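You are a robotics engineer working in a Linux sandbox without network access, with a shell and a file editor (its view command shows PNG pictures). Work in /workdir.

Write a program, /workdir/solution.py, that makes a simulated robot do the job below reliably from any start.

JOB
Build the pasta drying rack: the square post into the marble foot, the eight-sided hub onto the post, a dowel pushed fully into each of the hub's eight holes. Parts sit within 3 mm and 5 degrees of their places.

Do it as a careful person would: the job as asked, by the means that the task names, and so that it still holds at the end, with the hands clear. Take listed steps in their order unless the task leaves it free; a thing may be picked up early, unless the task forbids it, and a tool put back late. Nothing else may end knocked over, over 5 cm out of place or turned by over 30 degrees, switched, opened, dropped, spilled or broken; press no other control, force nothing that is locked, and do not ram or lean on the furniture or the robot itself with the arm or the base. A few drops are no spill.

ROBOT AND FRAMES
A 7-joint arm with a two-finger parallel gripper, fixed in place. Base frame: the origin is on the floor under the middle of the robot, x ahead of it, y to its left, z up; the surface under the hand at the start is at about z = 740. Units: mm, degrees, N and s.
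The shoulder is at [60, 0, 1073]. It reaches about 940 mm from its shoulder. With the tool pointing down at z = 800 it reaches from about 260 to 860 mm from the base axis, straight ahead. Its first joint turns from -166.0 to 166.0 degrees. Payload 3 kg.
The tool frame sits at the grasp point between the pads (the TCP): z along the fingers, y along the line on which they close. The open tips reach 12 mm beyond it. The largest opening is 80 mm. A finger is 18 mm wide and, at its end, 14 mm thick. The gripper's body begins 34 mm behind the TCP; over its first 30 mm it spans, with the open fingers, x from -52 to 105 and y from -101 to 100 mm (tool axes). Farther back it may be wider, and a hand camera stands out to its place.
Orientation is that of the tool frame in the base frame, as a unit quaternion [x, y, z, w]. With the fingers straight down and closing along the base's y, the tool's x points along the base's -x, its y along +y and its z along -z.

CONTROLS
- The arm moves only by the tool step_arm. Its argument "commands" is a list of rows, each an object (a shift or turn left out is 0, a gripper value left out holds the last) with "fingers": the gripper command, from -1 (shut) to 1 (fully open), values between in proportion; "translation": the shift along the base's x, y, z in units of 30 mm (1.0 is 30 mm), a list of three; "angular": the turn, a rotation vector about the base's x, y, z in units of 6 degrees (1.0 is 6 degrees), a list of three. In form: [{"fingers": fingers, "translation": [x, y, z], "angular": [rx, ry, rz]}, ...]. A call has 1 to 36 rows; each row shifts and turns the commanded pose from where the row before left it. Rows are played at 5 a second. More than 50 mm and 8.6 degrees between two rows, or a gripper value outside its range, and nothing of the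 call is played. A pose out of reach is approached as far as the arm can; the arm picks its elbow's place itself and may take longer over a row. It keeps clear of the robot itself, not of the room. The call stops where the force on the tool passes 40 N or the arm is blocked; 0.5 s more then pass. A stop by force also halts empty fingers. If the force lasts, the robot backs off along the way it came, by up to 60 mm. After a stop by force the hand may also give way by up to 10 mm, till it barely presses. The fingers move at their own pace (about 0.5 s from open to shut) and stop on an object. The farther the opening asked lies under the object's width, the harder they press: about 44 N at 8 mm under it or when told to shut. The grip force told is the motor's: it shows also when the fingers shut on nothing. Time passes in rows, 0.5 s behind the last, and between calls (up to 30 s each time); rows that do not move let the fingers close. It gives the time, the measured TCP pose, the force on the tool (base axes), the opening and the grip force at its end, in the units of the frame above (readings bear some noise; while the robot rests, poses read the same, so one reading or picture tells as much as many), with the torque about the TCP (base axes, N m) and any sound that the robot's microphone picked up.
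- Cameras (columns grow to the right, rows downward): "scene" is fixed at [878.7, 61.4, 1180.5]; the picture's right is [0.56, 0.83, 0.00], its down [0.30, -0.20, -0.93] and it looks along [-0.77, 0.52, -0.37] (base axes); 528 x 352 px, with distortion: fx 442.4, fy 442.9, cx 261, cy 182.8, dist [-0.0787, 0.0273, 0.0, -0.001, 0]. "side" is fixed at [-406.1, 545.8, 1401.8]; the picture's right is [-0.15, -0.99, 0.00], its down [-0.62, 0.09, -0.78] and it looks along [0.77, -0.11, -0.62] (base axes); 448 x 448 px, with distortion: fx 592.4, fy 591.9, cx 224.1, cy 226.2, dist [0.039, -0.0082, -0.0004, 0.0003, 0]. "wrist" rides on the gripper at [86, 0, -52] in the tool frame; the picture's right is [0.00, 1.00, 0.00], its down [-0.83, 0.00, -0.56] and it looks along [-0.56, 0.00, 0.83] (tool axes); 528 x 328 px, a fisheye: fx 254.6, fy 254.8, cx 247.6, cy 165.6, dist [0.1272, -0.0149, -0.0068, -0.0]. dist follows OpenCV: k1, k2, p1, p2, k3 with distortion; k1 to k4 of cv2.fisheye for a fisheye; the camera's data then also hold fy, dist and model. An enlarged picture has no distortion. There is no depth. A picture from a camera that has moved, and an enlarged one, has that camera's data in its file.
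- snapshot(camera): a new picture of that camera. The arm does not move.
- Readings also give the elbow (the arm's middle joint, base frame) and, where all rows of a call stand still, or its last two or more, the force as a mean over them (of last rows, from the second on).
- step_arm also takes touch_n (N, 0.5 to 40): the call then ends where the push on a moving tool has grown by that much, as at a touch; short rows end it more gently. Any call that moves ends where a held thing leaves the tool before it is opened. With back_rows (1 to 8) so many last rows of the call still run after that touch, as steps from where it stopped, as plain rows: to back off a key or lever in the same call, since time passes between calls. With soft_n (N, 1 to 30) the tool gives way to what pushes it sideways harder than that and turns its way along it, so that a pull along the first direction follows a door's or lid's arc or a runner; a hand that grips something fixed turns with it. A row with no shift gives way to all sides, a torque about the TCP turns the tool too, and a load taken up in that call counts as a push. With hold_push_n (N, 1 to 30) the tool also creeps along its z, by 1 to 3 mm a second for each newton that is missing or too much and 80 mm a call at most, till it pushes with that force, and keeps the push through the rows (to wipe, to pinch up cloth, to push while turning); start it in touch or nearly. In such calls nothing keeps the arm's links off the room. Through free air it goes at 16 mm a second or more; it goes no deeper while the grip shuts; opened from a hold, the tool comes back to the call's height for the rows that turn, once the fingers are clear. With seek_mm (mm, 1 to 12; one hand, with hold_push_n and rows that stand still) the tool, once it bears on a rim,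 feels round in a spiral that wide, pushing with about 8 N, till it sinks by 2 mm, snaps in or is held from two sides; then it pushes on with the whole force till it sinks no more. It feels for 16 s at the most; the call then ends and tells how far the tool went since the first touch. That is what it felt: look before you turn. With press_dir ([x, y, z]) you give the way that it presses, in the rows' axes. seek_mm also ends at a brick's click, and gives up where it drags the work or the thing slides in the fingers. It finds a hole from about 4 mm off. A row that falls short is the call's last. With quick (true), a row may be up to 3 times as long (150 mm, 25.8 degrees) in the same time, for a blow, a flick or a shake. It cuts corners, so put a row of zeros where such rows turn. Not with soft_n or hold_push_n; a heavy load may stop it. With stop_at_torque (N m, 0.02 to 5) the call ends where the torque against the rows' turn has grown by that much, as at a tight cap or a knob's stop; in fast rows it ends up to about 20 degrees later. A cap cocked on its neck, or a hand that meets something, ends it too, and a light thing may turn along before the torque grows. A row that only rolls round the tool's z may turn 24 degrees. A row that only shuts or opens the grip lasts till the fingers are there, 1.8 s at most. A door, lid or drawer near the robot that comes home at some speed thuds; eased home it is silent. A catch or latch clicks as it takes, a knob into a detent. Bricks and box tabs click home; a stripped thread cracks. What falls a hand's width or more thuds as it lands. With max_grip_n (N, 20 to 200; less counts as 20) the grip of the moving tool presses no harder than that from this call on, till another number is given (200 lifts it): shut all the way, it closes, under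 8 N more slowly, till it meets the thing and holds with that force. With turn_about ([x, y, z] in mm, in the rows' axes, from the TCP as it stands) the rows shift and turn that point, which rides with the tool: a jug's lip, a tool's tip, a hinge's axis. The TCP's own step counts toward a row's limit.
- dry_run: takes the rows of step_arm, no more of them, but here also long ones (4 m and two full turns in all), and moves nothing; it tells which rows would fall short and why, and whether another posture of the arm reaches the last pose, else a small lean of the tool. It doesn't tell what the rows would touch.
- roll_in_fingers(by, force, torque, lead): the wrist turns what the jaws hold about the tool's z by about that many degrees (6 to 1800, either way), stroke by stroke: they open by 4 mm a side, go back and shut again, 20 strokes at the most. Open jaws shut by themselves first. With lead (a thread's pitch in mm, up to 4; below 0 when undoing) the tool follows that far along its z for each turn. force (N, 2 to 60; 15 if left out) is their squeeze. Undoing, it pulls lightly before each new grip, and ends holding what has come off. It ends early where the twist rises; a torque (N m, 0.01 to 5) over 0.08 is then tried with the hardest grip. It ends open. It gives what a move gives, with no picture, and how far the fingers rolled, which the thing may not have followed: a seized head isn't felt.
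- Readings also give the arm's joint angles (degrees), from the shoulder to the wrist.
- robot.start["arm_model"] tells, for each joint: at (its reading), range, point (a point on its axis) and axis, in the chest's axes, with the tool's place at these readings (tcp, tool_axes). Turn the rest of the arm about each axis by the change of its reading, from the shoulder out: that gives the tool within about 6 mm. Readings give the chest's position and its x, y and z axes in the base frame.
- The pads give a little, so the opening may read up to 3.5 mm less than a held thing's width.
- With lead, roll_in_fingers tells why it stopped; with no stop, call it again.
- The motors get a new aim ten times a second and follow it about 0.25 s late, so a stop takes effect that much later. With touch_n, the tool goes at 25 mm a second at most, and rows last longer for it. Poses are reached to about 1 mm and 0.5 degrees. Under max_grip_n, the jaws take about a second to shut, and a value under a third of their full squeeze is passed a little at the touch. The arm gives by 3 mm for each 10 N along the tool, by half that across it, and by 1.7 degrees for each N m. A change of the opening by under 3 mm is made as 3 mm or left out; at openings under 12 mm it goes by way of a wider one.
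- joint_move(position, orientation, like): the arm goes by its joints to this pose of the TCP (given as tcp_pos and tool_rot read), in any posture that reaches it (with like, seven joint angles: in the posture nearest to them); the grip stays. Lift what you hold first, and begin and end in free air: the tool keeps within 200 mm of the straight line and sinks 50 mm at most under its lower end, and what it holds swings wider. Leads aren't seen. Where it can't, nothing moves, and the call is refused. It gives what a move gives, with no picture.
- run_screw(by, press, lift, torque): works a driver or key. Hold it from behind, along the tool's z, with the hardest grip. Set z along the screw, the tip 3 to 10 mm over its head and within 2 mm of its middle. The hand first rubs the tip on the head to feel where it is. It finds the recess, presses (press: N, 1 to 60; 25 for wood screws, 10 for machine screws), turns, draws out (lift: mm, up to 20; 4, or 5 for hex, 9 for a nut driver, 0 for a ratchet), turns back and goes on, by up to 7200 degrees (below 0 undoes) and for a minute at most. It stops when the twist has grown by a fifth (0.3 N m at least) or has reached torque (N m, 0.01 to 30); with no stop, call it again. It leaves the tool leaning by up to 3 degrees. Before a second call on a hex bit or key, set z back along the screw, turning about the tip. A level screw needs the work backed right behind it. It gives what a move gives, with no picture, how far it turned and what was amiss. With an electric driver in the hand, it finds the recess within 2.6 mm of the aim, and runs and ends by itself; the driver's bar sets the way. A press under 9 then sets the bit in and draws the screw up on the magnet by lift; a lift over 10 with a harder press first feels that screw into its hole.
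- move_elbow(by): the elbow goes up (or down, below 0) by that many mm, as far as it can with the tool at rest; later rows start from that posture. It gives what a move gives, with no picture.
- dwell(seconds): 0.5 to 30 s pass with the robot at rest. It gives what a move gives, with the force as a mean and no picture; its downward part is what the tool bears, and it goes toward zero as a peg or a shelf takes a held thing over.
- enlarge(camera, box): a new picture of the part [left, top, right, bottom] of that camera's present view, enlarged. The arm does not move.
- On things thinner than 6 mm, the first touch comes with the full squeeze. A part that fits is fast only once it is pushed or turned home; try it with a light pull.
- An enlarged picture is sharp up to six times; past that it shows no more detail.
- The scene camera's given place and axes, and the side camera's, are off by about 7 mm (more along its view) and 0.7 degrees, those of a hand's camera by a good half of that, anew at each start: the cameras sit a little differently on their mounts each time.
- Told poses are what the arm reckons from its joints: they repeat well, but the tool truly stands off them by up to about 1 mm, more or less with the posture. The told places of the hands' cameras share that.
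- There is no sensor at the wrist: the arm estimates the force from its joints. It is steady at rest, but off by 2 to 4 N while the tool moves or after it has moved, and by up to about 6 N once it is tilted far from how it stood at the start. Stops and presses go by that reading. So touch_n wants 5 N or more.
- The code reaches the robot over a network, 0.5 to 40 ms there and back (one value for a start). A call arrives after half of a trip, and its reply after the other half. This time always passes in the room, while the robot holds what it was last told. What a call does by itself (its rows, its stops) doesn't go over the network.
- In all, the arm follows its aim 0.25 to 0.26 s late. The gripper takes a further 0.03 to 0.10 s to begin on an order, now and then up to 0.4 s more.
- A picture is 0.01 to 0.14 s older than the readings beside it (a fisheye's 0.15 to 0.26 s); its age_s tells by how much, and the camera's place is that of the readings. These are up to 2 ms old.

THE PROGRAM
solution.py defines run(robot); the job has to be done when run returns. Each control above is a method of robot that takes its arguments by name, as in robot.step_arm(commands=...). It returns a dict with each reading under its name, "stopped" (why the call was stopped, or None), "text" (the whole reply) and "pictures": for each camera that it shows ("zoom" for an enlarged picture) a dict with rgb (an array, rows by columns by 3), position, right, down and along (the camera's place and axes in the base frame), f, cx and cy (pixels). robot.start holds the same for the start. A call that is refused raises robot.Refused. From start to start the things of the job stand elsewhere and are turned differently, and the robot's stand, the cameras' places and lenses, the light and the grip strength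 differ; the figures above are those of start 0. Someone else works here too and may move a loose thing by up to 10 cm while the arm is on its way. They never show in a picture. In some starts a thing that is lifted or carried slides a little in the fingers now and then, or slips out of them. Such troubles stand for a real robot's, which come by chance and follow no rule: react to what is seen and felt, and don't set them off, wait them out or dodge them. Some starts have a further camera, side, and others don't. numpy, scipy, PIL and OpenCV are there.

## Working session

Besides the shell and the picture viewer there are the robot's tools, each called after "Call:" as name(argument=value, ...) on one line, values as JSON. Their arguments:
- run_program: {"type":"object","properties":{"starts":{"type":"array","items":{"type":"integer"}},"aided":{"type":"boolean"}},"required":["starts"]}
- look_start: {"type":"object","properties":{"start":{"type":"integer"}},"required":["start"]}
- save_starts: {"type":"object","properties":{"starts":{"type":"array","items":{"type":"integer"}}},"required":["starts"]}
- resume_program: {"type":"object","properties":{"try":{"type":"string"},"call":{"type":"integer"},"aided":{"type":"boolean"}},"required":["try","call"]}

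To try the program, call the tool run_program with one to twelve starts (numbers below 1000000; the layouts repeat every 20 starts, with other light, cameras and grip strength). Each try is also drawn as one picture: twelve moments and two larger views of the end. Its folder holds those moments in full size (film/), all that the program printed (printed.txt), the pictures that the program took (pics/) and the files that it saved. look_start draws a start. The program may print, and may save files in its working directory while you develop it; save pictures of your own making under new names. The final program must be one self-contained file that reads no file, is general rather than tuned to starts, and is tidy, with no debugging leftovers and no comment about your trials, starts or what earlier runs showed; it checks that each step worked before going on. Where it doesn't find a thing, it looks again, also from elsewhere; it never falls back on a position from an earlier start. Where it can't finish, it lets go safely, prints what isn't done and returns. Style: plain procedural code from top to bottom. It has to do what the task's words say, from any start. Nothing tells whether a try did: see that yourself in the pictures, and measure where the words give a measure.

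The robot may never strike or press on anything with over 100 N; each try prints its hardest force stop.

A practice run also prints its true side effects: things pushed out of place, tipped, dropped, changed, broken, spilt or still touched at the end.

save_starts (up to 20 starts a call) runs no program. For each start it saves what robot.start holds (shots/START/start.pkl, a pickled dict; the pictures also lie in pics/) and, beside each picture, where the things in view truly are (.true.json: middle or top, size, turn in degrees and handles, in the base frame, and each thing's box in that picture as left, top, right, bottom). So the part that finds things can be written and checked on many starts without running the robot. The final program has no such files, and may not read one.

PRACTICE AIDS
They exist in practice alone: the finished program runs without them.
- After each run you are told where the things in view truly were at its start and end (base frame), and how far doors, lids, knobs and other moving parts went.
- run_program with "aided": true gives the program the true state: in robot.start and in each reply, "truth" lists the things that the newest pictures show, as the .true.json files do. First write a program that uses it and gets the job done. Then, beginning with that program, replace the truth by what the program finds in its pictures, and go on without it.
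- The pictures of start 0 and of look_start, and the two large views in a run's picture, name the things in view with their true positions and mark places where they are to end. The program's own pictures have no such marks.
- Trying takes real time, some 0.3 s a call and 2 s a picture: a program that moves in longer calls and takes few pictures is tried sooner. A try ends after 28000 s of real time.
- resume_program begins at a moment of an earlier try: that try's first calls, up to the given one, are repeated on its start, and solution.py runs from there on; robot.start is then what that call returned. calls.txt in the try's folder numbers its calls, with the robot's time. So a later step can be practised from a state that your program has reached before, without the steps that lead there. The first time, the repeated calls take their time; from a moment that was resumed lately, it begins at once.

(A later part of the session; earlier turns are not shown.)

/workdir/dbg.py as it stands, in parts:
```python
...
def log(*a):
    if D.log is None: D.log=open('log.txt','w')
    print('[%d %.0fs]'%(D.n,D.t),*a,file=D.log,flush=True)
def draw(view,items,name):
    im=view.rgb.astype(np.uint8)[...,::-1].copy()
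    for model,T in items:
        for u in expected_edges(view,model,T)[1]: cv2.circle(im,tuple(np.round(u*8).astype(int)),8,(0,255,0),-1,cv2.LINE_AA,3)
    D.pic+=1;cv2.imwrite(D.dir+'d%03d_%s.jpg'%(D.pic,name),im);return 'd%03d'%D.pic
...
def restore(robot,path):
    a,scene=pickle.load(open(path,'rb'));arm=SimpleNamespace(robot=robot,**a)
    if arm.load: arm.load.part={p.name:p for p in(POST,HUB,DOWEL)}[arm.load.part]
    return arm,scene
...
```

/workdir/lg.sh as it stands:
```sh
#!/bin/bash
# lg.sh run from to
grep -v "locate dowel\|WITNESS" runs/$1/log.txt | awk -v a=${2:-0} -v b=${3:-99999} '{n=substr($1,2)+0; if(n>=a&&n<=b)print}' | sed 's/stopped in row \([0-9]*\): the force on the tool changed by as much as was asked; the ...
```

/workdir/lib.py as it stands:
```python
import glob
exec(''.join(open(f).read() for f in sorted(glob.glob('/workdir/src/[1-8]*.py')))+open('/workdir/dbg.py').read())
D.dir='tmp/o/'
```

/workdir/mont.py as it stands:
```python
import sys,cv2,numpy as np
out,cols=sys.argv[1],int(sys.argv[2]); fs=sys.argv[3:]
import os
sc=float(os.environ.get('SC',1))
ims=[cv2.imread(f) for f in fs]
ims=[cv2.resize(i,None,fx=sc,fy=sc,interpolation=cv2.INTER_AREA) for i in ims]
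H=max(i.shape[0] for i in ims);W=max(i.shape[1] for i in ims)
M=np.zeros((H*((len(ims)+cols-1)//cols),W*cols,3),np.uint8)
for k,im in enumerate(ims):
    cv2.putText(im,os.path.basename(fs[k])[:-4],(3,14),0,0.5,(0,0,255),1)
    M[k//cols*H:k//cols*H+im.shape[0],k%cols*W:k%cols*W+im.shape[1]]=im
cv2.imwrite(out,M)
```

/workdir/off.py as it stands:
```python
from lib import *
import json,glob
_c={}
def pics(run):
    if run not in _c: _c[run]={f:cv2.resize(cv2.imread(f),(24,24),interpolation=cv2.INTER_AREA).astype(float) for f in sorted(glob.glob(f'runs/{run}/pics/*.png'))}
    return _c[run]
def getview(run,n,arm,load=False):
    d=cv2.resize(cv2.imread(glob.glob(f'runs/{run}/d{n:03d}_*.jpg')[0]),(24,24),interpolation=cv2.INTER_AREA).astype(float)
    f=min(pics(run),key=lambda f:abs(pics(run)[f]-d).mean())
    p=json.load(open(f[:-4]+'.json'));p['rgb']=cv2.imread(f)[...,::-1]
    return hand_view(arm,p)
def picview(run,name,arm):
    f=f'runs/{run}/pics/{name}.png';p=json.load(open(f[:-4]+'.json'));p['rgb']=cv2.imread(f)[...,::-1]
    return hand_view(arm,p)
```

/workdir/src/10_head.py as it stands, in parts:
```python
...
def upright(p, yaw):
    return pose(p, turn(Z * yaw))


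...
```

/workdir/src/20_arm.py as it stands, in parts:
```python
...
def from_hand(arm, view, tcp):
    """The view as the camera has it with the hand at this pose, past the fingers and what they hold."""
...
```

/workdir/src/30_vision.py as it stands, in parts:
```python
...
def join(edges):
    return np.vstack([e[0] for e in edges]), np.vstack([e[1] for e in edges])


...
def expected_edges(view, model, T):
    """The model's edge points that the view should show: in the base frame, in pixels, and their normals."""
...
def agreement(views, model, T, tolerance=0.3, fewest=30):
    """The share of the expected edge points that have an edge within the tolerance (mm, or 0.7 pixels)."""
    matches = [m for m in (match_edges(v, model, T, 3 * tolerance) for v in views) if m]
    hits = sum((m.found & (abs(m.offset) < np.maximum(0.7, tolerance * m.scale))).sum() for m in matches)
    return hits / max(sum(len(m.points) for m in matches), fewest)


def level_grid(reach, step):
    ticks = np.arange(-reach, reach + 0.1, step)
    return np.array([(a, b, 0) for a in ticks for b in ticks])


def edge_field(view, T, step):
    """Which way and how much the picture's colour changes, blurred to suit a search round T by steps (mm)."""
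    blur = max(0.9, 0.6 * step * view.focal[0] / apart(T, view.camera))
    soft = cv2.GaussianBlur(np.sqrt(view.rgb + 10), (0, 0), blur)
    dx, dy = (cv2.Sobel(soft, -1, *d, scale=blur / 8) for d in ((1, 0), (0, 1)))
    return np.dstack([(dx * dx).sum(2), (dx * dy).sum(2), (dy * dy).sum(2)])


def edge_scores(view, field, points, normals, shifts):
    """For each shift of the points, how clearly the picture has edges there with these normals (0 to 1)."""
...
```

```bash
cd /workdir; ls runs/023_start17 | grep state | head; grep -h "collar" runs/02[3]_start*/log.txt runs/019_start*/log.txt runs/018_start*/log.txt | sed 's/np.float64//g' ; cat > t19.py <<'E'
from off import *
import sys
run='023_start17'
arm,scene=restore(None,glob.glob(f'runs/{run}/state_*_mount_hub.pkl')[0] if len(sys.argv)<2 else sys.argv[1])
f=sorted(glob.glob(f'runs/{run}/state_*_mount_hub.pkl'))[0]
arm,scene=restore(None,f)
v=getview(run,52,arm); v=from_hand(arm,v,arm.tcp); v.beads=v.beads[:0]
for y in (0,45):
    T=arm.tcp@arm.load.held@upright((0,0,0),y)
    print(draw(v,[(collar_edges,T),(hub_edges,T)],'c'),len(expected_edges(v,collar_edges,T)[0]))
E
rm -f tmp/o/*; python3 t19.py; SC=1 python3 mont.py tmp/m.jpg 2 tmp/o/*.jpg
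```

```text
state_0000_survey.pkl
state_0050_pick_post.pkl
state_0068_stand_post.pkl
state_0073_survey.pkl
state_0089_stand_post.pkl
state_0161_pick_hub.pkl
state_0175_mount_hub.pkl
state_0353_survey.pkl
state_0358_mount_hub.pkl
state_0364_survey.pkl
[119 154s]   collar [(0.7), (0.0)] d045
[169 222s]   collar [(0.47), (0.0)] d040
[96 140s]   collar [(0.38), (0.0)] d033
[99 142s]   collar [(0.3), (0.0)] d033
[175 222s]   collar [(0.0), (0.0)] d052
[102 148s]   collar [(1.0), (0.0)] d032
[106 149s]   collar [(0.5), (0.0)] d034
[103 146s]   collar [(0.3), (0.0)] d039
[147 192s]   collar [(0.3), (0.0)] d041
[133 180s]   collar [(0.18), (0.0)] d041
[148 198s]   collar [(0.8), (0.0)] d057
[118 153s]   collar [(1.0), (0.0)] d045
[103 146s]   collar [(0.2), (0.06)] d032
[118 159s]   collar [(0.9), (0.05)] d047
[670 973s]   collar [(0.84), (0.0)] d138
[98 150s]   collar [(1.0), (0.16)] d031
[94 141s]   collar [(0.38), (0.0)] d030
[143 189s]   collar [(1.0), (0.05)] d051
[116 156s]   collar [(0.8), (0.0)] d043
[190 270s]   collar [(0.95), (0.0)] d049
[102 144s]   collar [(0.55), (0.0)] d035
[99 139s]   collar [(0.47), (0.0)] d036
[248 348s]   collar [(0.7), (0.0)] d060
[116 162s]   collar [(0.53), (0.0)] d041
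[152 219s]   collar [(0.9), (0.0)] d057
[160 225s]   collar [(0.2), (0.0)] d060
[171 258s]   collar [(1.0), (0.0)] d061
d001 19
d002 11
```

View /workdir/tmp/m.jpg

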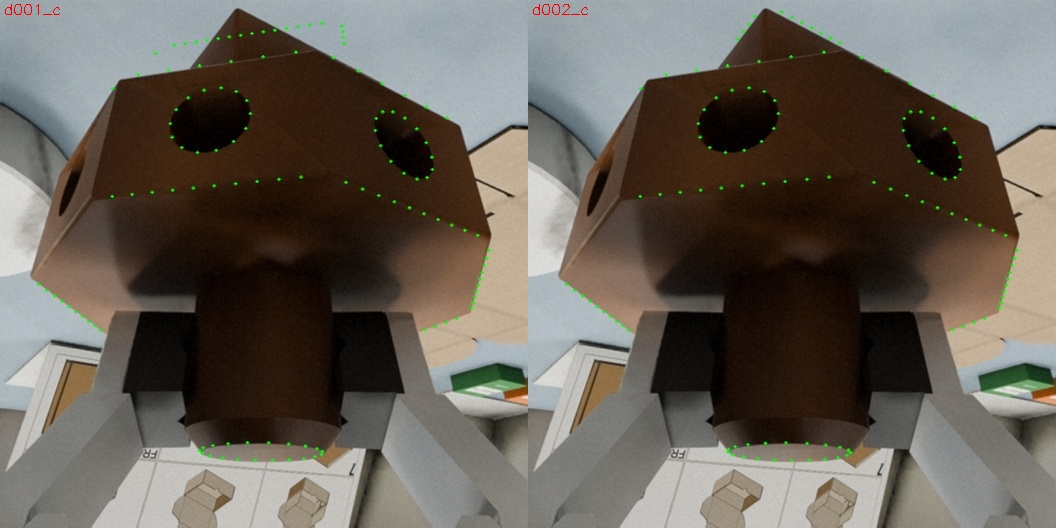

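```bash
cd /workdir; cat > t19.py <<'E'
from off import *
import sys,re
for lf in sorted(glob.glob('runs/01[89]_start*/log.txt')+glob.glob('runs/023_start*/log.txt')):
    run=lf.split('/')[1]
    for l in open(lf):
        m=re.match(r'\[(\d+) .*collar .* d(\d+)',l)
        if not m: continue
        fs=sorted(glob.glob(f'runs/{run}/state_*_mount_hub.pkl'))
        if not fs: continue
        f=min(fs,key=lambda f:abs(int(f.split('state_')[1][:4])-int(m[1])))
        arm,scene=restore(None,f)
        v=getview(run,int(m[2]),arm); v=from_hand(arm,v,arm.tcp); v.beads=v.beads[:0]
        out=[]
        for y in (0,45):
            T=arm.tcp@arm.load.held@upright((0,0,0),y)
            field=edge_field(v,T,1.0)
            p,_,n=expected_edges(v,collar_edges,T)
            sh=level_grid(1,0.5)
            s=edge_scores(v,field,p,n,sh)
            out.append('%2d %.2f %.2f %s'%(len(p),agreement([v],collar_edges,T,1.0,10),s.max(),T[:3,:3].T@sh[s.argmax()]))
        print(run,' | '.join(out))
E
python3 t19.py
```

```text
018_start1 15 1.00 0.99 [0.62 0.34 0.  ] | 22 0.09 0.06 [ 0.64  0.92 -0.  ]
018_start2 10 0.70 0.65 [-1.11 -0.12  0.01] |  8 0.10 0.03 [ 1.12 -0.03 -0.01]
018_start3  7 0.50 0.46 [-0.27  1.09 -0.  ] |  7 0.10 0.04 [ 1.   -0.08  0.  ]
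018_start4 11 1.00 0.73 [ 0.66  0.75 -0.  ] | 12 0.17 0.05 [-0.03  0.5   0.  ]
019_start10 10 1.00 0.65 [ 0.46  0.89 -0.  ] | 20 0.15 0.07 [-0.48 -0.15  0.  ]
019_start11 16 0.75 0.99 [0.38 1.36 0.01] | 18 0.22 0.10 [ 0.83 -0.75  0.  ]
019_start12  8 0.40 0.53 [ 0.93  0.62 -0.01] | 19 0.11 0.04 [-0.22 -1.1   0.  ]
019_start13 18 1.00 0.99 [ 0.97  0.23 -0.01] |  8 0.00 0.02 [ 0.43 -0.26 -0.  ]
019_start14 10 0.40 0.65 [-0.15  1.11  0.01] | 19 0.16 0.05 [-1.12  0.01 -0.  ]
019_start15 14 1.00 0.92 [-0.32 -0.38 -0.  ] | 21 0.10 0.05 [ 1.04 -0.41  0.01]
019_start18 14 0.57 0.92 [ 0.68 -0.89  0.02] | 22 0.09 0.04 [ 0.63  1.27 -0.03]
019_start5  7 0.70 0.46 [ 1.04 -0.42  0.01] | 10 0.10 0.05 [0. 0. 0.]
019_start6 18 0.44 0.98 [ 1.13 -0.85  0.01] |  9 0.20 0.04 [ 0.4 -0.3 -0. ]
019_start7 11 0.55 0.72 [0.21 1.1  0.  ] | 20 0.10 0.05 [-1.12  0.86  0.01]
019_start8 19 1.00 0.99 [-0.47  0.18  0.  ] | 11 0.18 0.04 [ 1.12 -0.04  0.  ]
019_start9  8 0.80 0.53 [-0.26 -0.43  0.  ] | 12 0.17 0.03 [0. 0. 0.]
023_start12 10 1.00 0.66 [0.25 0.43 0.  ] | 19 0.11 0.05 [ 0.26 -0.97 -0.  ]
023_start13 19 1.00 0.99 [ 1.09 -0.25  0.01] |  9 0.10 0.03 [ 0.34 -1.37  0.01]
023_start15 13 1.00 0.85 [1.03 0.45 0.01] | 21 0.10 0.05 [0.45 0.54 0.  ]
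023_start16  7 0.70 0.46 [0.31 0.39 0.  ] |  7 0.10 0.02 [ 1.11 -0.88  0.01]
023_start17 19 0.05 0.04 [1.   1.   0.01] | 11 1.00 0.72 [1.06 0.35 0.  ]
023_start19 20 1.00 0.99 [ 0.7  -0.07  0.  ] | 12 0.25 0.05 [ 0.9  -1.09  0.  ]
023_start21 14 1.00 0.92 [0.28 0.96 0.01] | 22 0.05 0.06 [0.64 0.92 0.01]
023_start23  9 0.90 0.59 [1.09 0.26 0.01] |  8 0.10 0.04 [-0.04 -0.5   0.  ]
023_start26  6 0.60 0.39 [0.99 0.14 0.  ] |  6 0.00 0.02 [1.   0.5  0.01]
023_start28 22 1.00 0.99 [-0.14  1.11 -0.  ] | 14 0.21 0.05 [ 0.47  1.33 -0.  ]
023_start9  8 0.80 0.53 [0.69 0.16 0.  ] | 11 0.09 0.03 [ 0.86  0.72 -0.01]
```

```bash
cd /workdir; grep "slipped" runs/*/log.txt | cut -c1-200; grep -c . runs/*/log.txt | tr '\n' ' '; echo; W=250 ./lg.sh 023_start18 | sed -n '25,60p'
```

```text
runs/018_start3/log.txt:[61 81s] !! TROUBLE the post slipped out of the fingers ['run', 'build', 'pick_post', 'move', 'glide', 'note']
runs/019_start18/log.txt:[221 323s] !! TROUBLE the dowel slipped out of the fingers ['build', 'pick_dowel', 'rise', 'move', 'glide', 'note'] q 0.95 d063 d064
runs/023_start12/log.txt:[367 537s] !! TROUBLE the dowel slipped out of the fingers ['run', 'run', 'build', 'insert_dowel', 'travel', 'jump', 'note'] q 0.11 d104 d105
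runs/023_start18/log.txt:[96 145s] !! TROUBLE the hub slipped out of the fingers ['build', 'pick_hub', 'move', 'glide', 'note'] q 0.85 d028
runs/023_start21/log.txt:[142 211s] !! TROUBLE the dowel slipped out of the fingers ['build', 'pick_dowel', 'rise', 'move', 'glide', 'note'] q 0.95 d041 d042
runs/023_start9/log.txt:[59 81s] !! TROUBLE the post slipped out of the fingers ['run', 'build', 'pick_post', 'move', 'glide', 'note'] q 0.98 d024 d025
runs/014_start0/log.txt:249 runs/015_start0/log.txt:262 runs/016_start0/log.txt:26 runs/017_start0/log.txt:315 runs/018_start1/log.txt:166 runs/018_start2/log.txt:200 runs/018_start3/log.txt:468 runs/018_start4/log.txt:231 runs/019_start10/log.txt:161 runs/019_start11/log.txt:148 runs/019_start12/log.txt:548 runs/019_start13/log.txt:483 runs/019_start14/log.txt:181 runs/019_start15/log.txt:465 runs/019_start18/log.txt:744 runs/019_start5/log.txt:159 runs/019_start6/log.txt:184 runs/019_start7/log.txt:152 runs/019_start8/log.txt:148 runs/019_start9/log.txt:458 runs/020_start13/log.txt:1 runs/021_start13/log.txt:37 runs/022_start13/log.txt:42 runs/023_start12/log.txt:723 runs/023_start13/log.txt:199 runs/023_start15/log.txt:148 runs/023_start16/log.txt:170 runs/023_start17/log.txt:215 runs/023_start18/log.txt:202 runs/023_start19/log.txt:154 runs/023_start21/log.txt:677 runs/023_start23/log.txt:155 runs/023_start26/log.txt:177 runs/023_start28/log.txt:168 runs/023_start9/log.txt:197 
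[72 105s]    STOPPED step_arm {'touch_n': 12} row 7 touch F [-0.4, -1.3, -1.1] tcp [365.5, 666.5, 911.4]
[73 107s]   pressed 5.6 3 [353.7 679.5 911.4] z[0.002, 0.004, -1.0] x-51.2 [-2.9 -2.2  6.1]
[74 108s]   pressed 5.6 3 [353.6 680.  911.5] z[0.004, -0.002, -1.0] x-52.5 [-1.2 -3.3  5.1]
[75 109s]   pressed 5.6 3 [353.8 680.4 911.5] z[0.002, -0.003, -1.0] x-51.1 [-2.6 -3.2  3.5]
[76 110s]   pressed 5.6 3 [354.2 679.4 911.1] z[-0.002, 0.005, -1.0] x-49.7 [-3.  -2.1  4. ]
[77 111s]   pressed 5.6 3 [353.7 680.1 907.8] z[0.005, -0.002, -1.0] x-48.4 [-3.1 -0.6 -2.6]
[78 112s]   pressed 5.6 3 [353.6 679.9 902.2] z[0.004, 0.006, -1.0] x-46.7 [-5.3 -2.4  0.5]
[79 117s]   pressed 12.6 20 [353.3 680.1 874.5] z[0.006, 0.006, -1.0] x-46.4 [-5.   -3.44  5.79]
[80 118s]   seat True left 9.3 F [-4.31 -2.53 -0.19]
[83 122s]   locate foot with the post [353.7 678.8 740.3] z[-0.003, 0.0, 1.0] x40.4 moved [-0.5 -1.4  1.7] q 0.76 d026 TRUE  foot [353.0, 679.0, 767.0] yaw -50.0 tilt 0
[83 122s] == pick_hub cpu 6
[87 131s]    jump [ 263.  479. 1142.] like [ 67. -16.  -0. 132.  -0.  47.   0.] got [ 65. -16.   2. 132.   1.  47.  -1.]
[90 135s]   locate hub [277.  511.4 741.4] z[0.001, -0.002, 1.0] x26.0 moved [-0.   0.3  1. ] q 0.85 d027 TRUE d hub [278.0, 511.0, 779.0] yaw -154.0 tilt 0
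[95 143s]   grasped hub miss [ 0.77  0.38 -0.53] [ 0.14  0.16 -0.1 ] op 25.5 F [-0.31 -0.76  0.7 ] q [ 65.  26.   1. 136.  -5.  -0.   4.]
[96 145s]    STOPPED step_arm {} stopped in row 8: the held thing left the tool F [-2.1, -0.6, 0.1] tcp [276.9, 511.8, 880.0]
[96 145s] !! TROUBLE the hub slipped out of the fingers ['build', 'pick_hub', 'move', 'glide', 'note'] q 0.85 d028
[96 145s] == survey cpu 6
[97 147s]     heard: thud
[99 154s]    jump [ 266.  477. 1158.] like [  67.  -20.   -0.  135.   -0.   40. -180.] got [  67.  -20.   -1.  135.    0.   40. -180.]
[102 156s]   locate foot with the post None  q 0.39 d029 TRUE dowel [529.0, 582.0, 758.0] yaw 53.0 tilt 90
[103 156s]   locate foot with the post None  q 0.00 d030 TRUE  foot [353.0, 679.0, 767.0] yaw -50.0 tilt 0
[106 160s]   locate foot with the post [351.4 679.5 741.1] z[0.0, -0.002, 1.0] x40.7 moved [ 0.8 -2.1  1.3] q 0.80 d031 TRUE  foot [353.0, 679.0, 767.0] yaw -50.0 tilt 0
[112 170s]    jump [ 107.  518. 1158.] like [  85.  -20.   -0.  135.   -0.   40. -180.] got [  85.  -20.    0.  135.   -0.   40. -180.]
[116 176s]    jump [ 259.  464. 1158.] like [  67.  -22.   -0.  138.   -0.   40. -180.] got [  67.  -22.   -1.  138.   -0.   40. -180.]
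[119 179s]    jump [ 524.  234. 1158.] like [  27.  -20.   -0.  135.   -0.   40. -180.] got [  28.  -20.   -1.  135.   -0.   40. -180.]
[123 186s]    jump [ -90.  498. 1158.] like [ 107.  -20.   -0.  135.   -0.   40. -180.] got [ 105.  -20.    2.  135.    1.   40. -180.]
[127 194s]    jump [ 579.  -29. 1158.] like [  -3.  -20.   -0.  135.   -0.   40. -180.] got [  -1.  -20.   -2.  135.   -1.   40. -179.]
[131 200s]    jump [ 265.  478. 1159.] like [  68.  -20.   -1.  135.   -1.   40. -180.] got [  68.  -20.   -1.  135.   -1.   40. -180.]
[132 202s]    jump [ -46.  508. 1158.] like [ 102.  -20.   -1.  135.   -0.   40. -180.] got [ 102.  -20.    0.  135.   -0.   39. -180.]
[132 202s] !! TROUBLE the arm can't swing there (it found no way there; nothing moved) ['find', 'search', 'lookouts', 'visit', 'travel', 'jump', 'jump', 'jump'] q 0.21 d032
[132 202s] == survey cpu 10
[133 204s]    jump [ 265.  478. 1158.] like [  67.  -20.   -0.  135.   -0.   40. -180.] got [  67.  -20.    0.  135.    0.   39. -180.]
[136 206s]   locate foot with the post None  q 0.40 d033 TRUE dowel [529.0, 582.0, 758.0] yaw 53.0 tilt 90
[137 206s]   locate foot with the post None  q 0.00 d034 TRUE  foot [353.0, 679.0, 767.0] yaw -50.0 tilt 0
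[140 209s]   locate foot with the post [351.6 679.3 741.7] z[0.001, -0.002, 1.0] x40.7 moved [ 0.8 -2.   1.7] q 0.78 d035 TRUE  foot [353.0, 679.0, 767.0] yaw -50.0 tilt 0
[146 220s]    jump [ 107.  518. 1158.] like [  85.  -20.   -0.  135.   -0.   40. -180.] got [  84.  -20.    0.  135.    0.   40. -180.]
```

```bash
cd /workdir; ls runs/023_start18 runs/023_start18/film | head -150 | tr '\n' ' '; cat runs/023_start18/printed.txt | head -30
```

```text
runs/023_start18: calls.txt d001_foot.jpg d002_foot.jpg d003_foot.jpg d004_foot.jpg d005_foot.jpg d006_foot.jpg d007_foot.jpg d008_post.jpg d009_hub.jpg d010_dowe.jpg d011_dowe.jpg d012_dowe.jpg d013_dowe.jpg d014_dowe.jpg d015_dowe.jpg d016_dowe.jpg d017_dowe.jpg d018_dowe.jpg d019_close.jpg d020_close.jpg d021_held.jpg d022_held.jpg d023_foot.jpg d024_held.jpg d025_held.jpg d026_foot.jpg d027_hub.jpg d028_trouble.jpg d029_foot.jpg d030_foot.jpg d031_foot.jpg d032_trouble.jpg d033_foot.jpg d034_foot.jpg d035_foot.jpg d036_hub.jpg d037_hub.jpg d038_trouble.jpg d039_foot.jpg d040_foot.jpg d041_foot.jpg d042_trouble.jpg d043_foot.jpg d044_foot.jpg d045_foot.jpg d046_hub.jpg d047_trouble.jpg d048_foot.jpg d049_foot.jpg d050_foot.jpg d051_hub.jpg d052_trouble.jpg d053_foot.jpg d054_foot.jpg d055_foot.jpg d056_hub.jpg d057_trouble.jpg d058_foot.jpg d059_foot.jpg d060_foot.jpg d061_trouble.jpg d062_foot.jpg d063_foot.jpg d064_foot.jpg d065_hub.jpg d066_trouble.jpg d067_foot.jpg d068_foot.jpg d069_foot.jpg d070_hub.jpg d071_trouble.jpg d072_foot.jpg d073_foot.jpg d074_foot.jpg d075_hub.jpg d076_trouble.jpg d077_foot.jpg d078_foot.jpg d079_hub.jpg d080_trouble.jpg film film.png log.txt pics printed.txt solution.py state_0000_survey.pkl state_0040_pick_post.pkl state_0058_stand_post.pkl state_0083_pick_hub.pkl state_0096_survey.pkl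 state_0132_survey.pkl state_0168_survey.pkl state_0202_survey.pkl state_0237_survey.pkl state_0272_survey.pkl state_0307_survey.pkl state_0341_survey.pkl state_0376_survey.pkl state_0411_survey.pkl state_0446_survey.pkl state_0480_let_go.pkl  runs/023_start18/film: 00_0s.png 01_27s.png 02_63s.png 03_90s.png 04_131s.png 05_166s.png 06_236s.png 07_292s.png 08_405s.png 09_502s.png 10_655s.png 11_722s.png Trouble: the hub slipped out of the fingers.
Trouble: the arm can't swing there (it found no way there; nothing moved).
Trouble: the arm can't swing there (it found no way there; nothing moved).
Trouble: the arm can't swing there (it found no way there; nothing moved).
Trouble: the arm can't swing there (it found no way there; nothing moved).
Trouble: the arm can't swing there (it found no way there; nothing moved).
Trouble: the arm can't swing there (it found no way there; nothing moved).
Trouble: the arm can't swing there (it found no way there; nothing moved).
Trouble: the arm can't swing there (it found no way there; nothing moved).
Trouble: the arm can't swing there (it found no way there; nothing moved).
Trouble: the arm can't swing there (it found no way there; nothing moved).
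Trouble: the arm can't swing there (it found no way there; nothing moved).
Not done: the hub isn't on the post; 8 holes have no dowel.
```

View /workdir/runs/023_start18/film.png

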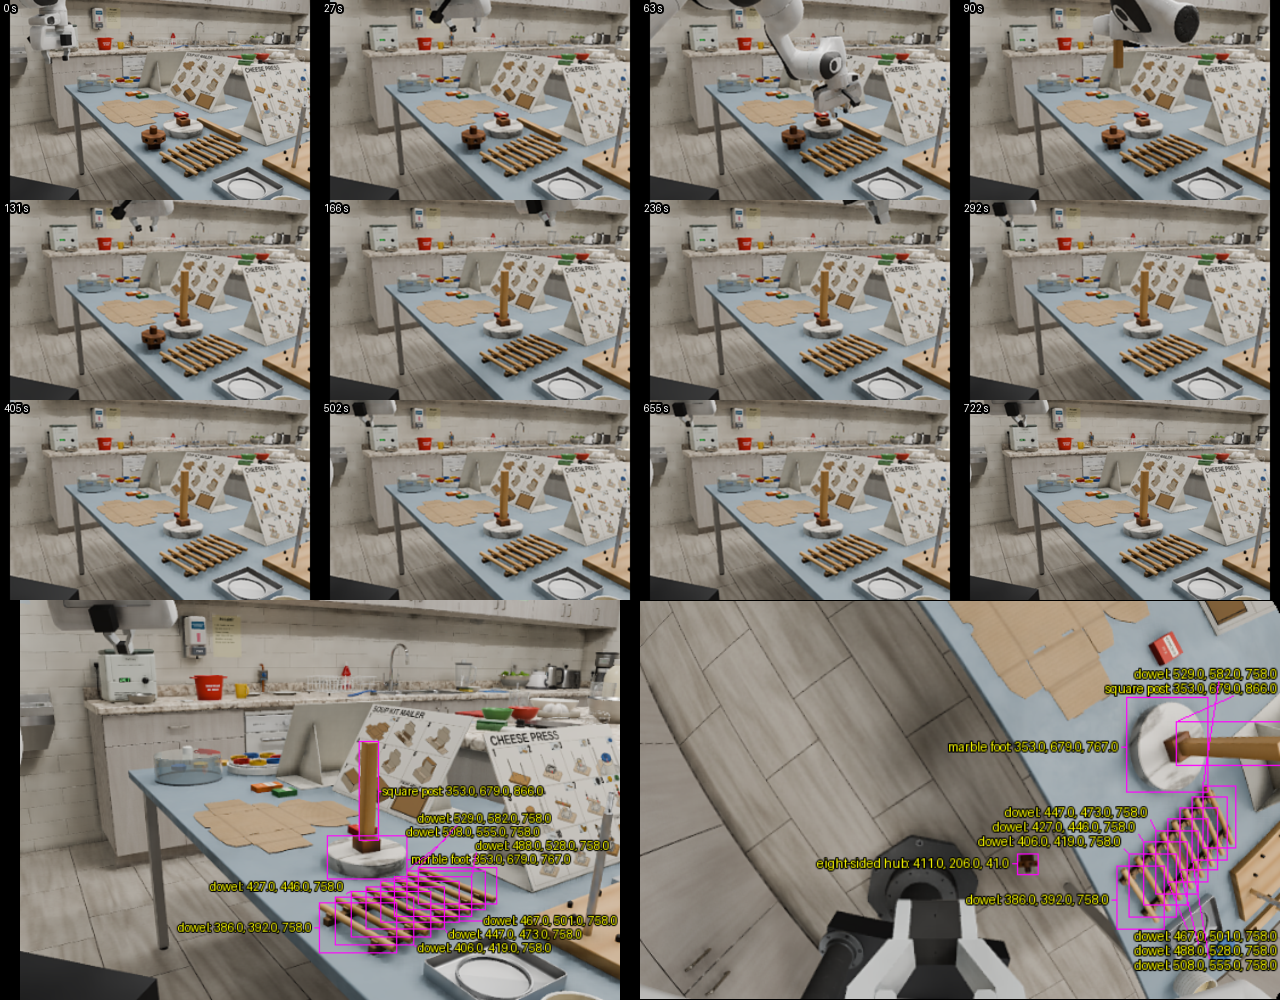

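```bash
cd /workdir; W=250 ./lg.sh 023_start21 130 200 | head -40; echo; W=250 ./lg.sh 019_start18 210 290 | head -40; grep "isn't where" runs/01[89]*/log.txt runs/023*/log.txt | awk -F: '{c[$1]++; if(c[$1]<2)print}' | cut -c1-200
```

```text
[130 190s]    jump [ 464.  328. 1141.] like [ 37.  -9.  -0. 120.   9.  66. -96.] got [ 37.  -9.  -1. 120.   9.  66. -96.]
[135 199s]   close_in [648.9 448.8 758.7] z[-0.624, 0.781, 0.003] x-51.6 moved [ 1.3 -0.6  0.1] q 0.95 d039 d040 TRUE dowel [649.0, 450.0, 758.0] yaw 39.0 tilt 90
[140 207s]   grasped dowel miss [0.67 0.17 0.21] [-0.08 -0.14  0.36] op 10.5 F [ 0.45 -1.47  1.5 ] q [ 36.  57.   2.  78.  10.  42. -99.]
[142 211s]    STOPPED step_arm {} stopped in row 6: the held thing left the tool F [-0.1, 0.0, 0.8] tcp [533.8, 388.7, 855.3]
[142 211s]     heard: thud
[142 211s] !! TROUBLE the dowel slipped out of the fingers ['build', 'pick_dowel', 'rise', 'move', 'glide', 'note'] q 0.95 d041 d042
[142 211s] == survey cpu 8
[145 218s]    jump [ 355.  429. 1315.] like [  55.  -21.    0.  113.    0.   63. -180.] got [  55.  -21.    0.  113.    0.   63. -180.]
[148 220s]   locate hub [453.9 576.4 958.6] z[0.003, 0.001, 1.0] x-2.6 moved [ 0.2 -1.4  4.8] q 1.00 d043 TRUE d hub [455.0, 577.0, 997.0] yaw -48.0 tilt 0
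[148 220s] == inspect_rack cpu 8
[149 220s]   locate hub [453.8 576.4 958.4] z[0.004, 0.001, 1.0] x42.4 moved [-0.   0.  -0.2] q 1.00 d044 TRUE d hub [455.0, 577.0, 997.0] yaw -48.0 tilt 0
[159 223s]   locate hub [453.1 576.8 958.1] z[0.002, 0.004, 1.0] x42.4 moved [-0.8  0.4 -0.3] q 0.94 d045 TRUE d hub [455.0, 577.0, 997.0] yaw -48.0 tilt 0
[167 223s]    spoke 0 depth 22.0 droop 2.7 end 0 q 0.09 d046 d047 TRUE d hub [455.0, 577.0, 997.0] yaw -48.0 tilt 0
[167 223s]    spoke 1 depth 21.9 droop 5.1 end 0 q 0.08 d048 d049 TRUE d hub [455.0, 577.0, 997.0] yaw -48.0 tilt 0
[167 223s]    spoke 2 depth 21.8 droop 8.2 end 0 q 0.05 d050 d051 TRUE d hub [455.0, 577.0, 997.0] yaw -48.0 tilt 0
[167 223s]    spoke 3 depth 22.0 droop 1.5 end 0 q 0.08 d052 d053 TRUE d hub [455.0, 577.0, 997.0] yaw -48.0 tilt 0
[167 223s]    spoke 4 depth 25.2 droop 10.3 end 1 q 0.13 d054 d055 TRUE d hub [455.0, 577.0, 997.0] yaw -48.0 tilt 0
[167 223s]    spoke 5 depth 23.2 droop 7.9 end 1 q 0.15 d056 d057 TRUE d hub [455.0, 577.0, 997.0] yaw -48.0 tilt 0
[167 223s]    spoke 6 depth 7.2 droop 7.4 end 1 q 0.39 d058 d059 TRUE d hub [455.0, 577.0, 997.0] yaw -48.0 tilt 0
[167 223s]    spoke 7 depth 8.7 droop 2.7 end 1 q 0.08 d060 d061 TRUE d hub [455.0, 577.0, 997.0] yaw -48.0 tilt 0
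[167 223s]   holes {}
[169 230s]    jump [ 354.  429. 1157.] like [  56.  -20.    0.  135.    0.   40. -180.] got [  55.  -20.    0.  135.   -0.   40. -180.]
[190 242s]    jump [ 207.  499. 1157.] like [  74.  -20.    0.  135.    0.   40. -180.] got [  73.  -20.    1.  135.    0.   39. -180.]
[193 244s] == pick_dowel cpu 15
[193 244s]   plan grip [604.7 447.1 764.6] z[-0.037, 0.157, -0.987] x-50.7 held [25.7  0.   2.4] z[0.99, 0.0, -0.139] x-180.0 q [  34.   31.    4.  114.   12.   32. -102.] merit 20
[196 252s]    jump [ 464.  328. 1141.] like [ 36.  -9.  -0. 120.   9.  66. -96.] got [ 39.  -9.  -3. 120.   9.  66. -96.]

[214 312s]   close_in [508.1 554.1 759.8] z[-0.797, 0.604, 0.004] x-36.7 moved [ 1.8 -0.6 -0.1] q 0.95 d061 d062 TRUE dowel [508.0, 555.0, 758.0] yaw 53.0 tilt 90
[219 320s]   grasped dowel miss [-0.22 -0.46  0.08] [-0.01 -0.1   0.03] op 10.7 F [ 0.34 -0.45  0.03] q [  51.   52.    1.   88.   12.   37. -101.]
[221 323s]    STOPPED step_arm {} stopped in row 5: the held thing left the tool F [0.4, 0.0, 0.2] tcp [420.4, 478.7, 852.6]
[221 323s] !! TROUBLE the dowel slipped out of the fingers ['build', 'pick_dowel', 'rise', 'move', 'glide', 'note'] q 0.95 d063 d064
[221 323s] == survey cpu 13
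[224 330s]    jump [ 267.  477. 1316.] like [  67.  -21.   -0.  113.   -0.   63. -180.] got [  66.  -20.    0.  112.    0.   63. -180.]
[227 332s]   locate hub [352.2 679.2 959.2] z[-0.002, 0.003, 1.0] x-4.8 moved [ 0.7 -1.5  4.5] q 0.99 d065 TRUE d hub [353.0, 679.0, 997.0] yaw -140.0 tilt 0
[227 332s] == inspect_rack cpu 13
[228 332s]   locate hub [352.3 679.1 959.5] z[-0.002, 0.003, 1.0] x40.2 moved [ 0.  -0.1  0.4] q 0.98 d066 TRUE d hub [353.0, 679.0, 997.0] yaw -140.0 tilt 0
[238 335s]   locate hub [351.8 679.7 959.2] z[-0.004, 0.005, 1.0] x40.2 moved [-0.5  0.5 -0.4] q 0.94 d067 TRUE d hub [353.0, 679.0, 997.0] yaw -140.0 tilt 0
[246 335s]    spoke 0 depth 21.9 droop 4.9 end 0 q 0.06 d068 d069 TRUE d hub [353.0, 679.0, 997.0] yaw -140.0 tilt 0
[246 335s]    spoke 1 depth 21.9 droop 5.2 end 0 q 0.04 d070 d071 TRUE dowel [289.0, 754.0, 995.0] yaw -121.0 tilt 92
[246 335s]    spoke 2 depth 22.5 droop 2.1 end 1 q 0.92 d072 d073 TRUE dowel [289.0, 754.0, 995.0] yaw -121.0 tilt 92
[246 335s]    spoke 3 depth 22.5 droop 8.7 end 1 q 0.09 d074 d075 TRUE dowel [289.0, 754.0, 995.0] yaw -121.0 tilt 92
[246 335s]    spoke 4 depth 22.1 droop 1.2 end 1 q 0.06 d076 d077 TRUE d hub [353.0, 679.0, 997.0] yaw -140.0 tilt 0
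[246 335s]    spoke 5 depth 19.6 droop 7.6 end 1 q 0.10 d078 d079 TRUE d hub [353.0, 679.0, 997.0] yaw -140.0 tilt 0
[246 335s]    spoke 6 depth 21.2 droop 4.0 end 1 q 0.32 d080 d081 TRUE d hub [353.0, 679.0, 997.0] yaw -140.0 tilt 0
[246 335s]    spoke 7 depth 1.2 droop 2.6 end 1 q 0.09 d082 d083 TRUE d hub [353.0, 679.0, 997.0] yaw -140.0 tilt 0
[246 335s]   holes {2: 22.5}
[248 341s]    jump [ 265.  478. 1158.] like [  67.  -20.   -0.  135.   -0.   40. -180.] got [  66.  -20.    1.  135.    1.   40. -181.]
[263 344s] == pick_dowel cpu 18
[263 344s]   plan grip [509.9 552.5 765.9] z[0.157, 0.018, -0.987] x160.0 held [25.7  0.   2.4] z[0.99, 0.0, -0.139] x-180.0 q [ 53.  32.  -4. 114.  -9.  29.  77.] merit 20
[266 356s]    jump [ 440.  369. 1142.] like [ 46.  -9.   0. 121.  -7.  62.  68.] got [ 42. -10.   4. 121.  -6.  62.  68.]
[271 365s]   close_in [485.4 562.9 766. ] z[-0.941, 0.336, 0.024] x-20.2 moved [-0.9  1.7  6.1] q 1.00 d097 d098 TRUE dowel [487.0, 563.0, 764.0] yaw -111.0 tilt 91
[271 365s]   plan grip [508.8 553.3 771.2] z[0.178, 0.155, -0.972] x158.7 held [25.7  0.   2.4] z[0.99, 0.0, -0.139] x-180.0 q [ 50.  29.  -2. 120.  -3.  18.  73.] merit 21
[276 373s]   close_in [485.3 562.9 765.9] z[-0.941, 0.336, 0.025] x-20.2 moved [-0.1 -0.  -0. ] q 0.99 d099 d100 TRUE dowel [487.0, 563.0, 764.0] yaw -111.0 tilt 91
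[281 381s]   grasped dowel miss [0.82 0.15 0.88] [ 0.46 -0.09  0.02] op 11.0 F [0.15 0.21 0.55] q [ 48.  49.   3.  96. -10.  21.  80.]
[284 388s] == insert_dowel 3 cpu 18
[286 390s]    jump [ 277.  472. 1142.] like [ 68.  -9.   0. 118.  -8.  68.  76.] got [ 65.  -8.   3. 118.  -8.  68.  75.]
[288 393s]   locate hub [352.5 679.3 959.2] z[-0.002, 0.006, 1.0] x40.2 moved [ 0.8 -0.4  0. ] q 0.84 d101 TRUE d hub [353.0, 679.0, 997.0] yaw -140.0 tilt 0
runs/018_start2/log.txt:[69 89s] !! TROUBLE the post isn't where it was ['<module>', 'run', 'run', 'build', 'pick_post', 'close_in']
runs/018_start3/log.txt:[603 910s] !! TROUBLE the hub isn't where it was ['_run_code', '<module>', 'run', 'run', 'build', 'inspect_rack', 'measure']
runs/023_start17/log.txt:[73 88s] !! TROUBLE the foot isn't where it was ['<module>', 'run', 'run', 'build', 'stand_post', 'look_at_socket', 'measure'] q 0.19 d033
```

```bash
cd /workdir; grep "locate dowel" runs/023_start21/log.txt | awk '{n=substr($1,2)+0; if(n>142&&n<185)print}' | cut -c1-220; ls runs/023_start21/pics | grep wrist | head -20 | tr '\n' ' '; echo;  ls runs/019_start18/pics | grep wrist | head -20 | tr '\n' ' '
```

```text
[172 232s]   locate dowel [514.7 342.6 758.5] z[-0.625, 0.78, 0.004] x-51.8 moved [-1.1 -1.8 -0. ] q 0.93 d062 TRUE dowel [516.0, 344.0, 758.0] yaw 39.0 tilt 90
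[173 232s]   locate dowel [488.1 321.5 759.2] z[-0.625, 0.781, 0.005] x-51.7 moved [ 0.3 -0.8  0.7] q 0.91 d063 TRUE dowel [489.0, 323.0, 758.0] yaw 39.0 tilt 90
[174 232s]   locate dowel [620.6 427.9 758.9] z[-0.626, 0.78, 0.006] x-51.5 moved [ 0.8 -0.5  0.3] q 0.86 d064 TRUE dowel [622.0, 429.0, 758.0] yaw 39.0 tilt 90
[175 232s]   locate dowel [461.5 299.4 757.9] z[-0.627, 0.779, -0.004] x128.7 moved [-0.3 -2.9 -0.6] q 0.80 d065 TRUE dowel [463.0, 301.0, 758.0] yaw 39.0 tilt 90
[176 232s]   locate dowel None  q 0.00 d066 TRUE dowel [516.0, 344.0, 758.0] yaw 39.0 tilt 90
[177 232s]   locate dowel [541.7 362.6 755.1] z[-0.627, 0.779, -0.014] x128.7 moved [-0.2  0.2 -3.4] q 0.92 d067 TRUE dowel [542.0, 365.0, 758.0] yaw 39.0 tilt 90
[178 232s]   locate dowel None  q 0.00 d068 TRUE dowel [516.0, 344.0, 758.0] yaw 39.0 tilt 90
[179 232s]   locate dowel None  q 0.00 d069 TRUE dowel [580.0, 401.0, 758.0] yaw -141.0 tilt 90
[180 232s]   locate dowel None  q 0.00 d070 TRUE dowel [622.0, 429.0, 758.0] yaw 39.0 tilt 90
[181 232s]   locate dowel [594.3 406.4 758. ] z[-0.626, 0.78, 0.004] x-51.5 moved [-0.1 -0.2 -0.6] q 0.92 d071 TRUE dowel [595.0, 407.0, 758.0] yaw 39.0 tilt 90
[182 232s]   locate dowel [568.  385.7 759.1] z[-0.631, 0.776, 0.006] x-50.9 moved [0.1 0.2 0.5] q 0.90 d072 TRUE dowel [569.0, 387.0, 758.0] yaw 39.0 tilt 90
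000_wrist.json 000_wrist.png 005_wrist.json 005_wrist.png 038_wrist.json 038_wrist.png 040_wrist.json 040_wrist.png 042_wrist.json 042_wrist.png 1014_wrist.json 1014_wrist.png 1027_wrist.json 1027_wrist.png 1035_wrist.json 1035_wrist.png 1046_wrist.json 1046_wrist.png 1053_wrist.json 1053_wrist.png 
000_wrist.json 000_wrist.png 006_wrist.json 006_wrist.png 034_wrist.json 034_wrist.png 036_wrist.json 036_wrist.png 038_wrist.json 038_wrist.png 055_wrist.json 055_wrist.png 069_wrist.json 069_wrist.png 082_wrist.json 082_wrist.png 1005_wrist.json 1005_wrist.png 1022_wrist.json 1022_wrist.png 
```

```bash
cd /workdir; ls runs/023_start21/pics | grep wrist.png | sort -n | head -12 | tr '\n' ' '; SC=1 python3 mont.py tmp/m.jpg 3 runs/023_start21/d06{2,4,6,9}_*.jpg runs/023_start21/d07{1,2}_*.jpg runs/019_start18/d09{7,8}_*.jpg; W=250 ./lg.sh 023_start21 196 300 | head -30 | cut -c1-220
```

```text
000_wrist.png 005_wrist.png 038_wrist.png 040_wrist.png 042_wrist.png 175_wrist.png 200_wrist.png 213_wrist.png 222_wrist.png 288_wrist.png 312_wrist.png 325_wrist.png [196 252s]    jump [ 464.  328. 1141.] like [ 36.  -9.  -0. 120.   9.  66. -96.] got [ 39.  -9.  -3. 120.   9.  66. -96.]
[201 261s]   close_in [622.2 426.8 759.2] z[-0.625, 0.781, 0.003] x-51.7 moved [ 1.5 -1.   0.7] q 0.95 d078 d079 TRUE dowel [622.0, 429.0, 758.0] yaw 39.0 tilt 90
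[206 269s]   grasped dowel miss [0.52 0.46 0.16] [-0.    0.11 -0.34] op 10.5 F [ 0.08 -0.89  1.  ] q [  37.   51.    1.   90.   13.   37. -101.]
[209 276s] == insert_dowel 2 cpu 16
[210 281s]    jump [ 381.  453. 1141.] like [ 57.   0.   0. 108.  -8.  75.  87.] got [ 45.   0.  12. 108.  -8.  75.  87.]
[212 284s]   locate hub [454.7 577.5 958.6] z[0.0, -0.004, 1.0] x42.4 moved [1.6 0.7 0.5] q 0.80 d080 TRUE d hub [455.0, 577.0, 997.0] yaw -48.0 tilt 0
[216 290s]   in hand dowel tip [-53.31  -0.19  13.97] change [ 0.1  -0.19  0.31] turn [-0.01 -0.2  -0.08] op 10.9 q 0.99 d081 d082
[230 311s]   PUSH hole 2 dir 77 pitch -8 roll 1 from [ 1.5 -0.3  1.6] f0 0.5 1:0.5 4:0.6 7:0.6 10:0.7 13:1.2 15:1.4 19:0.8 22:0.2 23:3.2 24:5.6 -> True q [ 56.  36.  10.  76. -14.  71. 116.]
[233 317s] == pick_dowel cpu 16
[233 317s]   plan grip [577.6 426.6 764.6] z[0.052, 0.047, -0.998] x128.7 held [-26.   0.   6.] z[-1.0, 0.0, 0.0] x180.0 q [ 39.  26.   0. 122.   0.  28.  91.] merit 21
[236 323s]    jump [ 460.  332. 1141.] like [ 40. -10.  -0. 120.   0.  65.  84.] got [ 37. -10.   2. 120.   0.  66.  84.]
[241 333s]   close_in [594.8 407.1 758.8] z[-0.625, 0.781, -0.001] x129.2 moved [0.6 0.5 0.2] q 0.95 d083 d084 TRUE dowel [595.0, 407.0, 758.0] yaw 39.0 tilt 90
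[245 339s]    STOPPED step_arm {'touch_n': 8} row 7 touch F [-1.4, -0.8, 2.9] tcp [578.0, 426.4, 777.2]
[246 341s] !! TROUBLE the hand met something on its way to the dowel ['build', 'pick_dowel', 'grasp'] q 0.95 d085 d086
[246 341s] == survey cpu 17
[249 353s]    jump [ 354.  429. 1315.] like [  56.  -21.    0.  113.    0.   63. -180.] got [  56.  -21.   -0.  113.   -0.   63. -180.]
[252 355s]   locate hub [454.1 576.5 958.5] z[-0.005, 0.009, 1.0] x-2.5 moved [ 0.6 -1.7  4.3] q 0.99 d087 TRUE d hub [455.0, 578.0, 997.0] yaw -48.0 tilt 1
[252 355s] == inspect_rack cpu 18
[253 355s]   locate hub [454.1 576.6 958.3] z[-0.004, 0.008, 1.0] x42.5 moved [-0.   0.1 -0.2] q 0.99 d088 TRUE d hub [455.0, 578.0, 997.0] yaw -48.0 tilt 1
[263 358s]   locate hub [453.4 576.6 958.6] z[-0.005, 0.012, 1.0] x42.5 moved [-0.7  0.   0.3] q 0.91 d089 TRUE d hub [455.0, 578.0, 997.0] yaw -48.0 tilt 1
[271 358s]    spoke 0 depth 22.0 droop 3.0 end 0 q 0.08 d090 d091 TRUE d hub [455.0, 578.0, 997.0] yaw -48.0 tilt 1
[271 358s]    spoke 1 depth 21.9 droop 5.4 end 0 q 0.09 d092 d093 TRUE dowel [389.0, 650.0, 995.0] yaw -115.0 tilt 93
[271 358s]    spoke 2 depth 23.6 droop 2.3 end 1 q 0.91 d094 d095 TRUE dowel [389.0, 650.0, 995.0] yaw -115.0 tilt 93
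[271 358s]    spoke 3 depth 22.0 droop 1.7 end 0 q 0.08 d096 d097 TRUE dowel [389.0, 650.0, 995.0] yaw -115.0 tilt 93
[271 358s]    spoke 4 depth 23.7 droop 11.4 end 1 q 0.11 d098 d099 TRUE d hub [455.0, 578.0, 997.0] yaw -48.0 tilt 1
[271 358s]    spoke 5 depth 23.8 droop 2.2 end 1 q 0.17 d100 d101 TRUE d hub [455.0, 578.0, 997.0] yaw -48.0 tilt 1
[271 358s]    spoke 6 depth 21.5 droop 10.2 end 0 q 0.33 d102 d103 TRUE d hub [455.0, 578.0, 997.0] yaw -48.0 tilt 1
[271 358s]    spoke 7 depth 1.8 droop 7.4 end 1 q 0.07 d104 d105 TRUE d hub [455.0, 578.0, 997.0] yaw -48.0 tilt 1
[271 358s]   holes {2: 23.6}
[273 365s]    jump [ 354.  429. 1157.] like [  56.  -20.    0.  135.    0.   40. -180.] got [  54.  -20.    1.  135.    1.   39. -180.]
```

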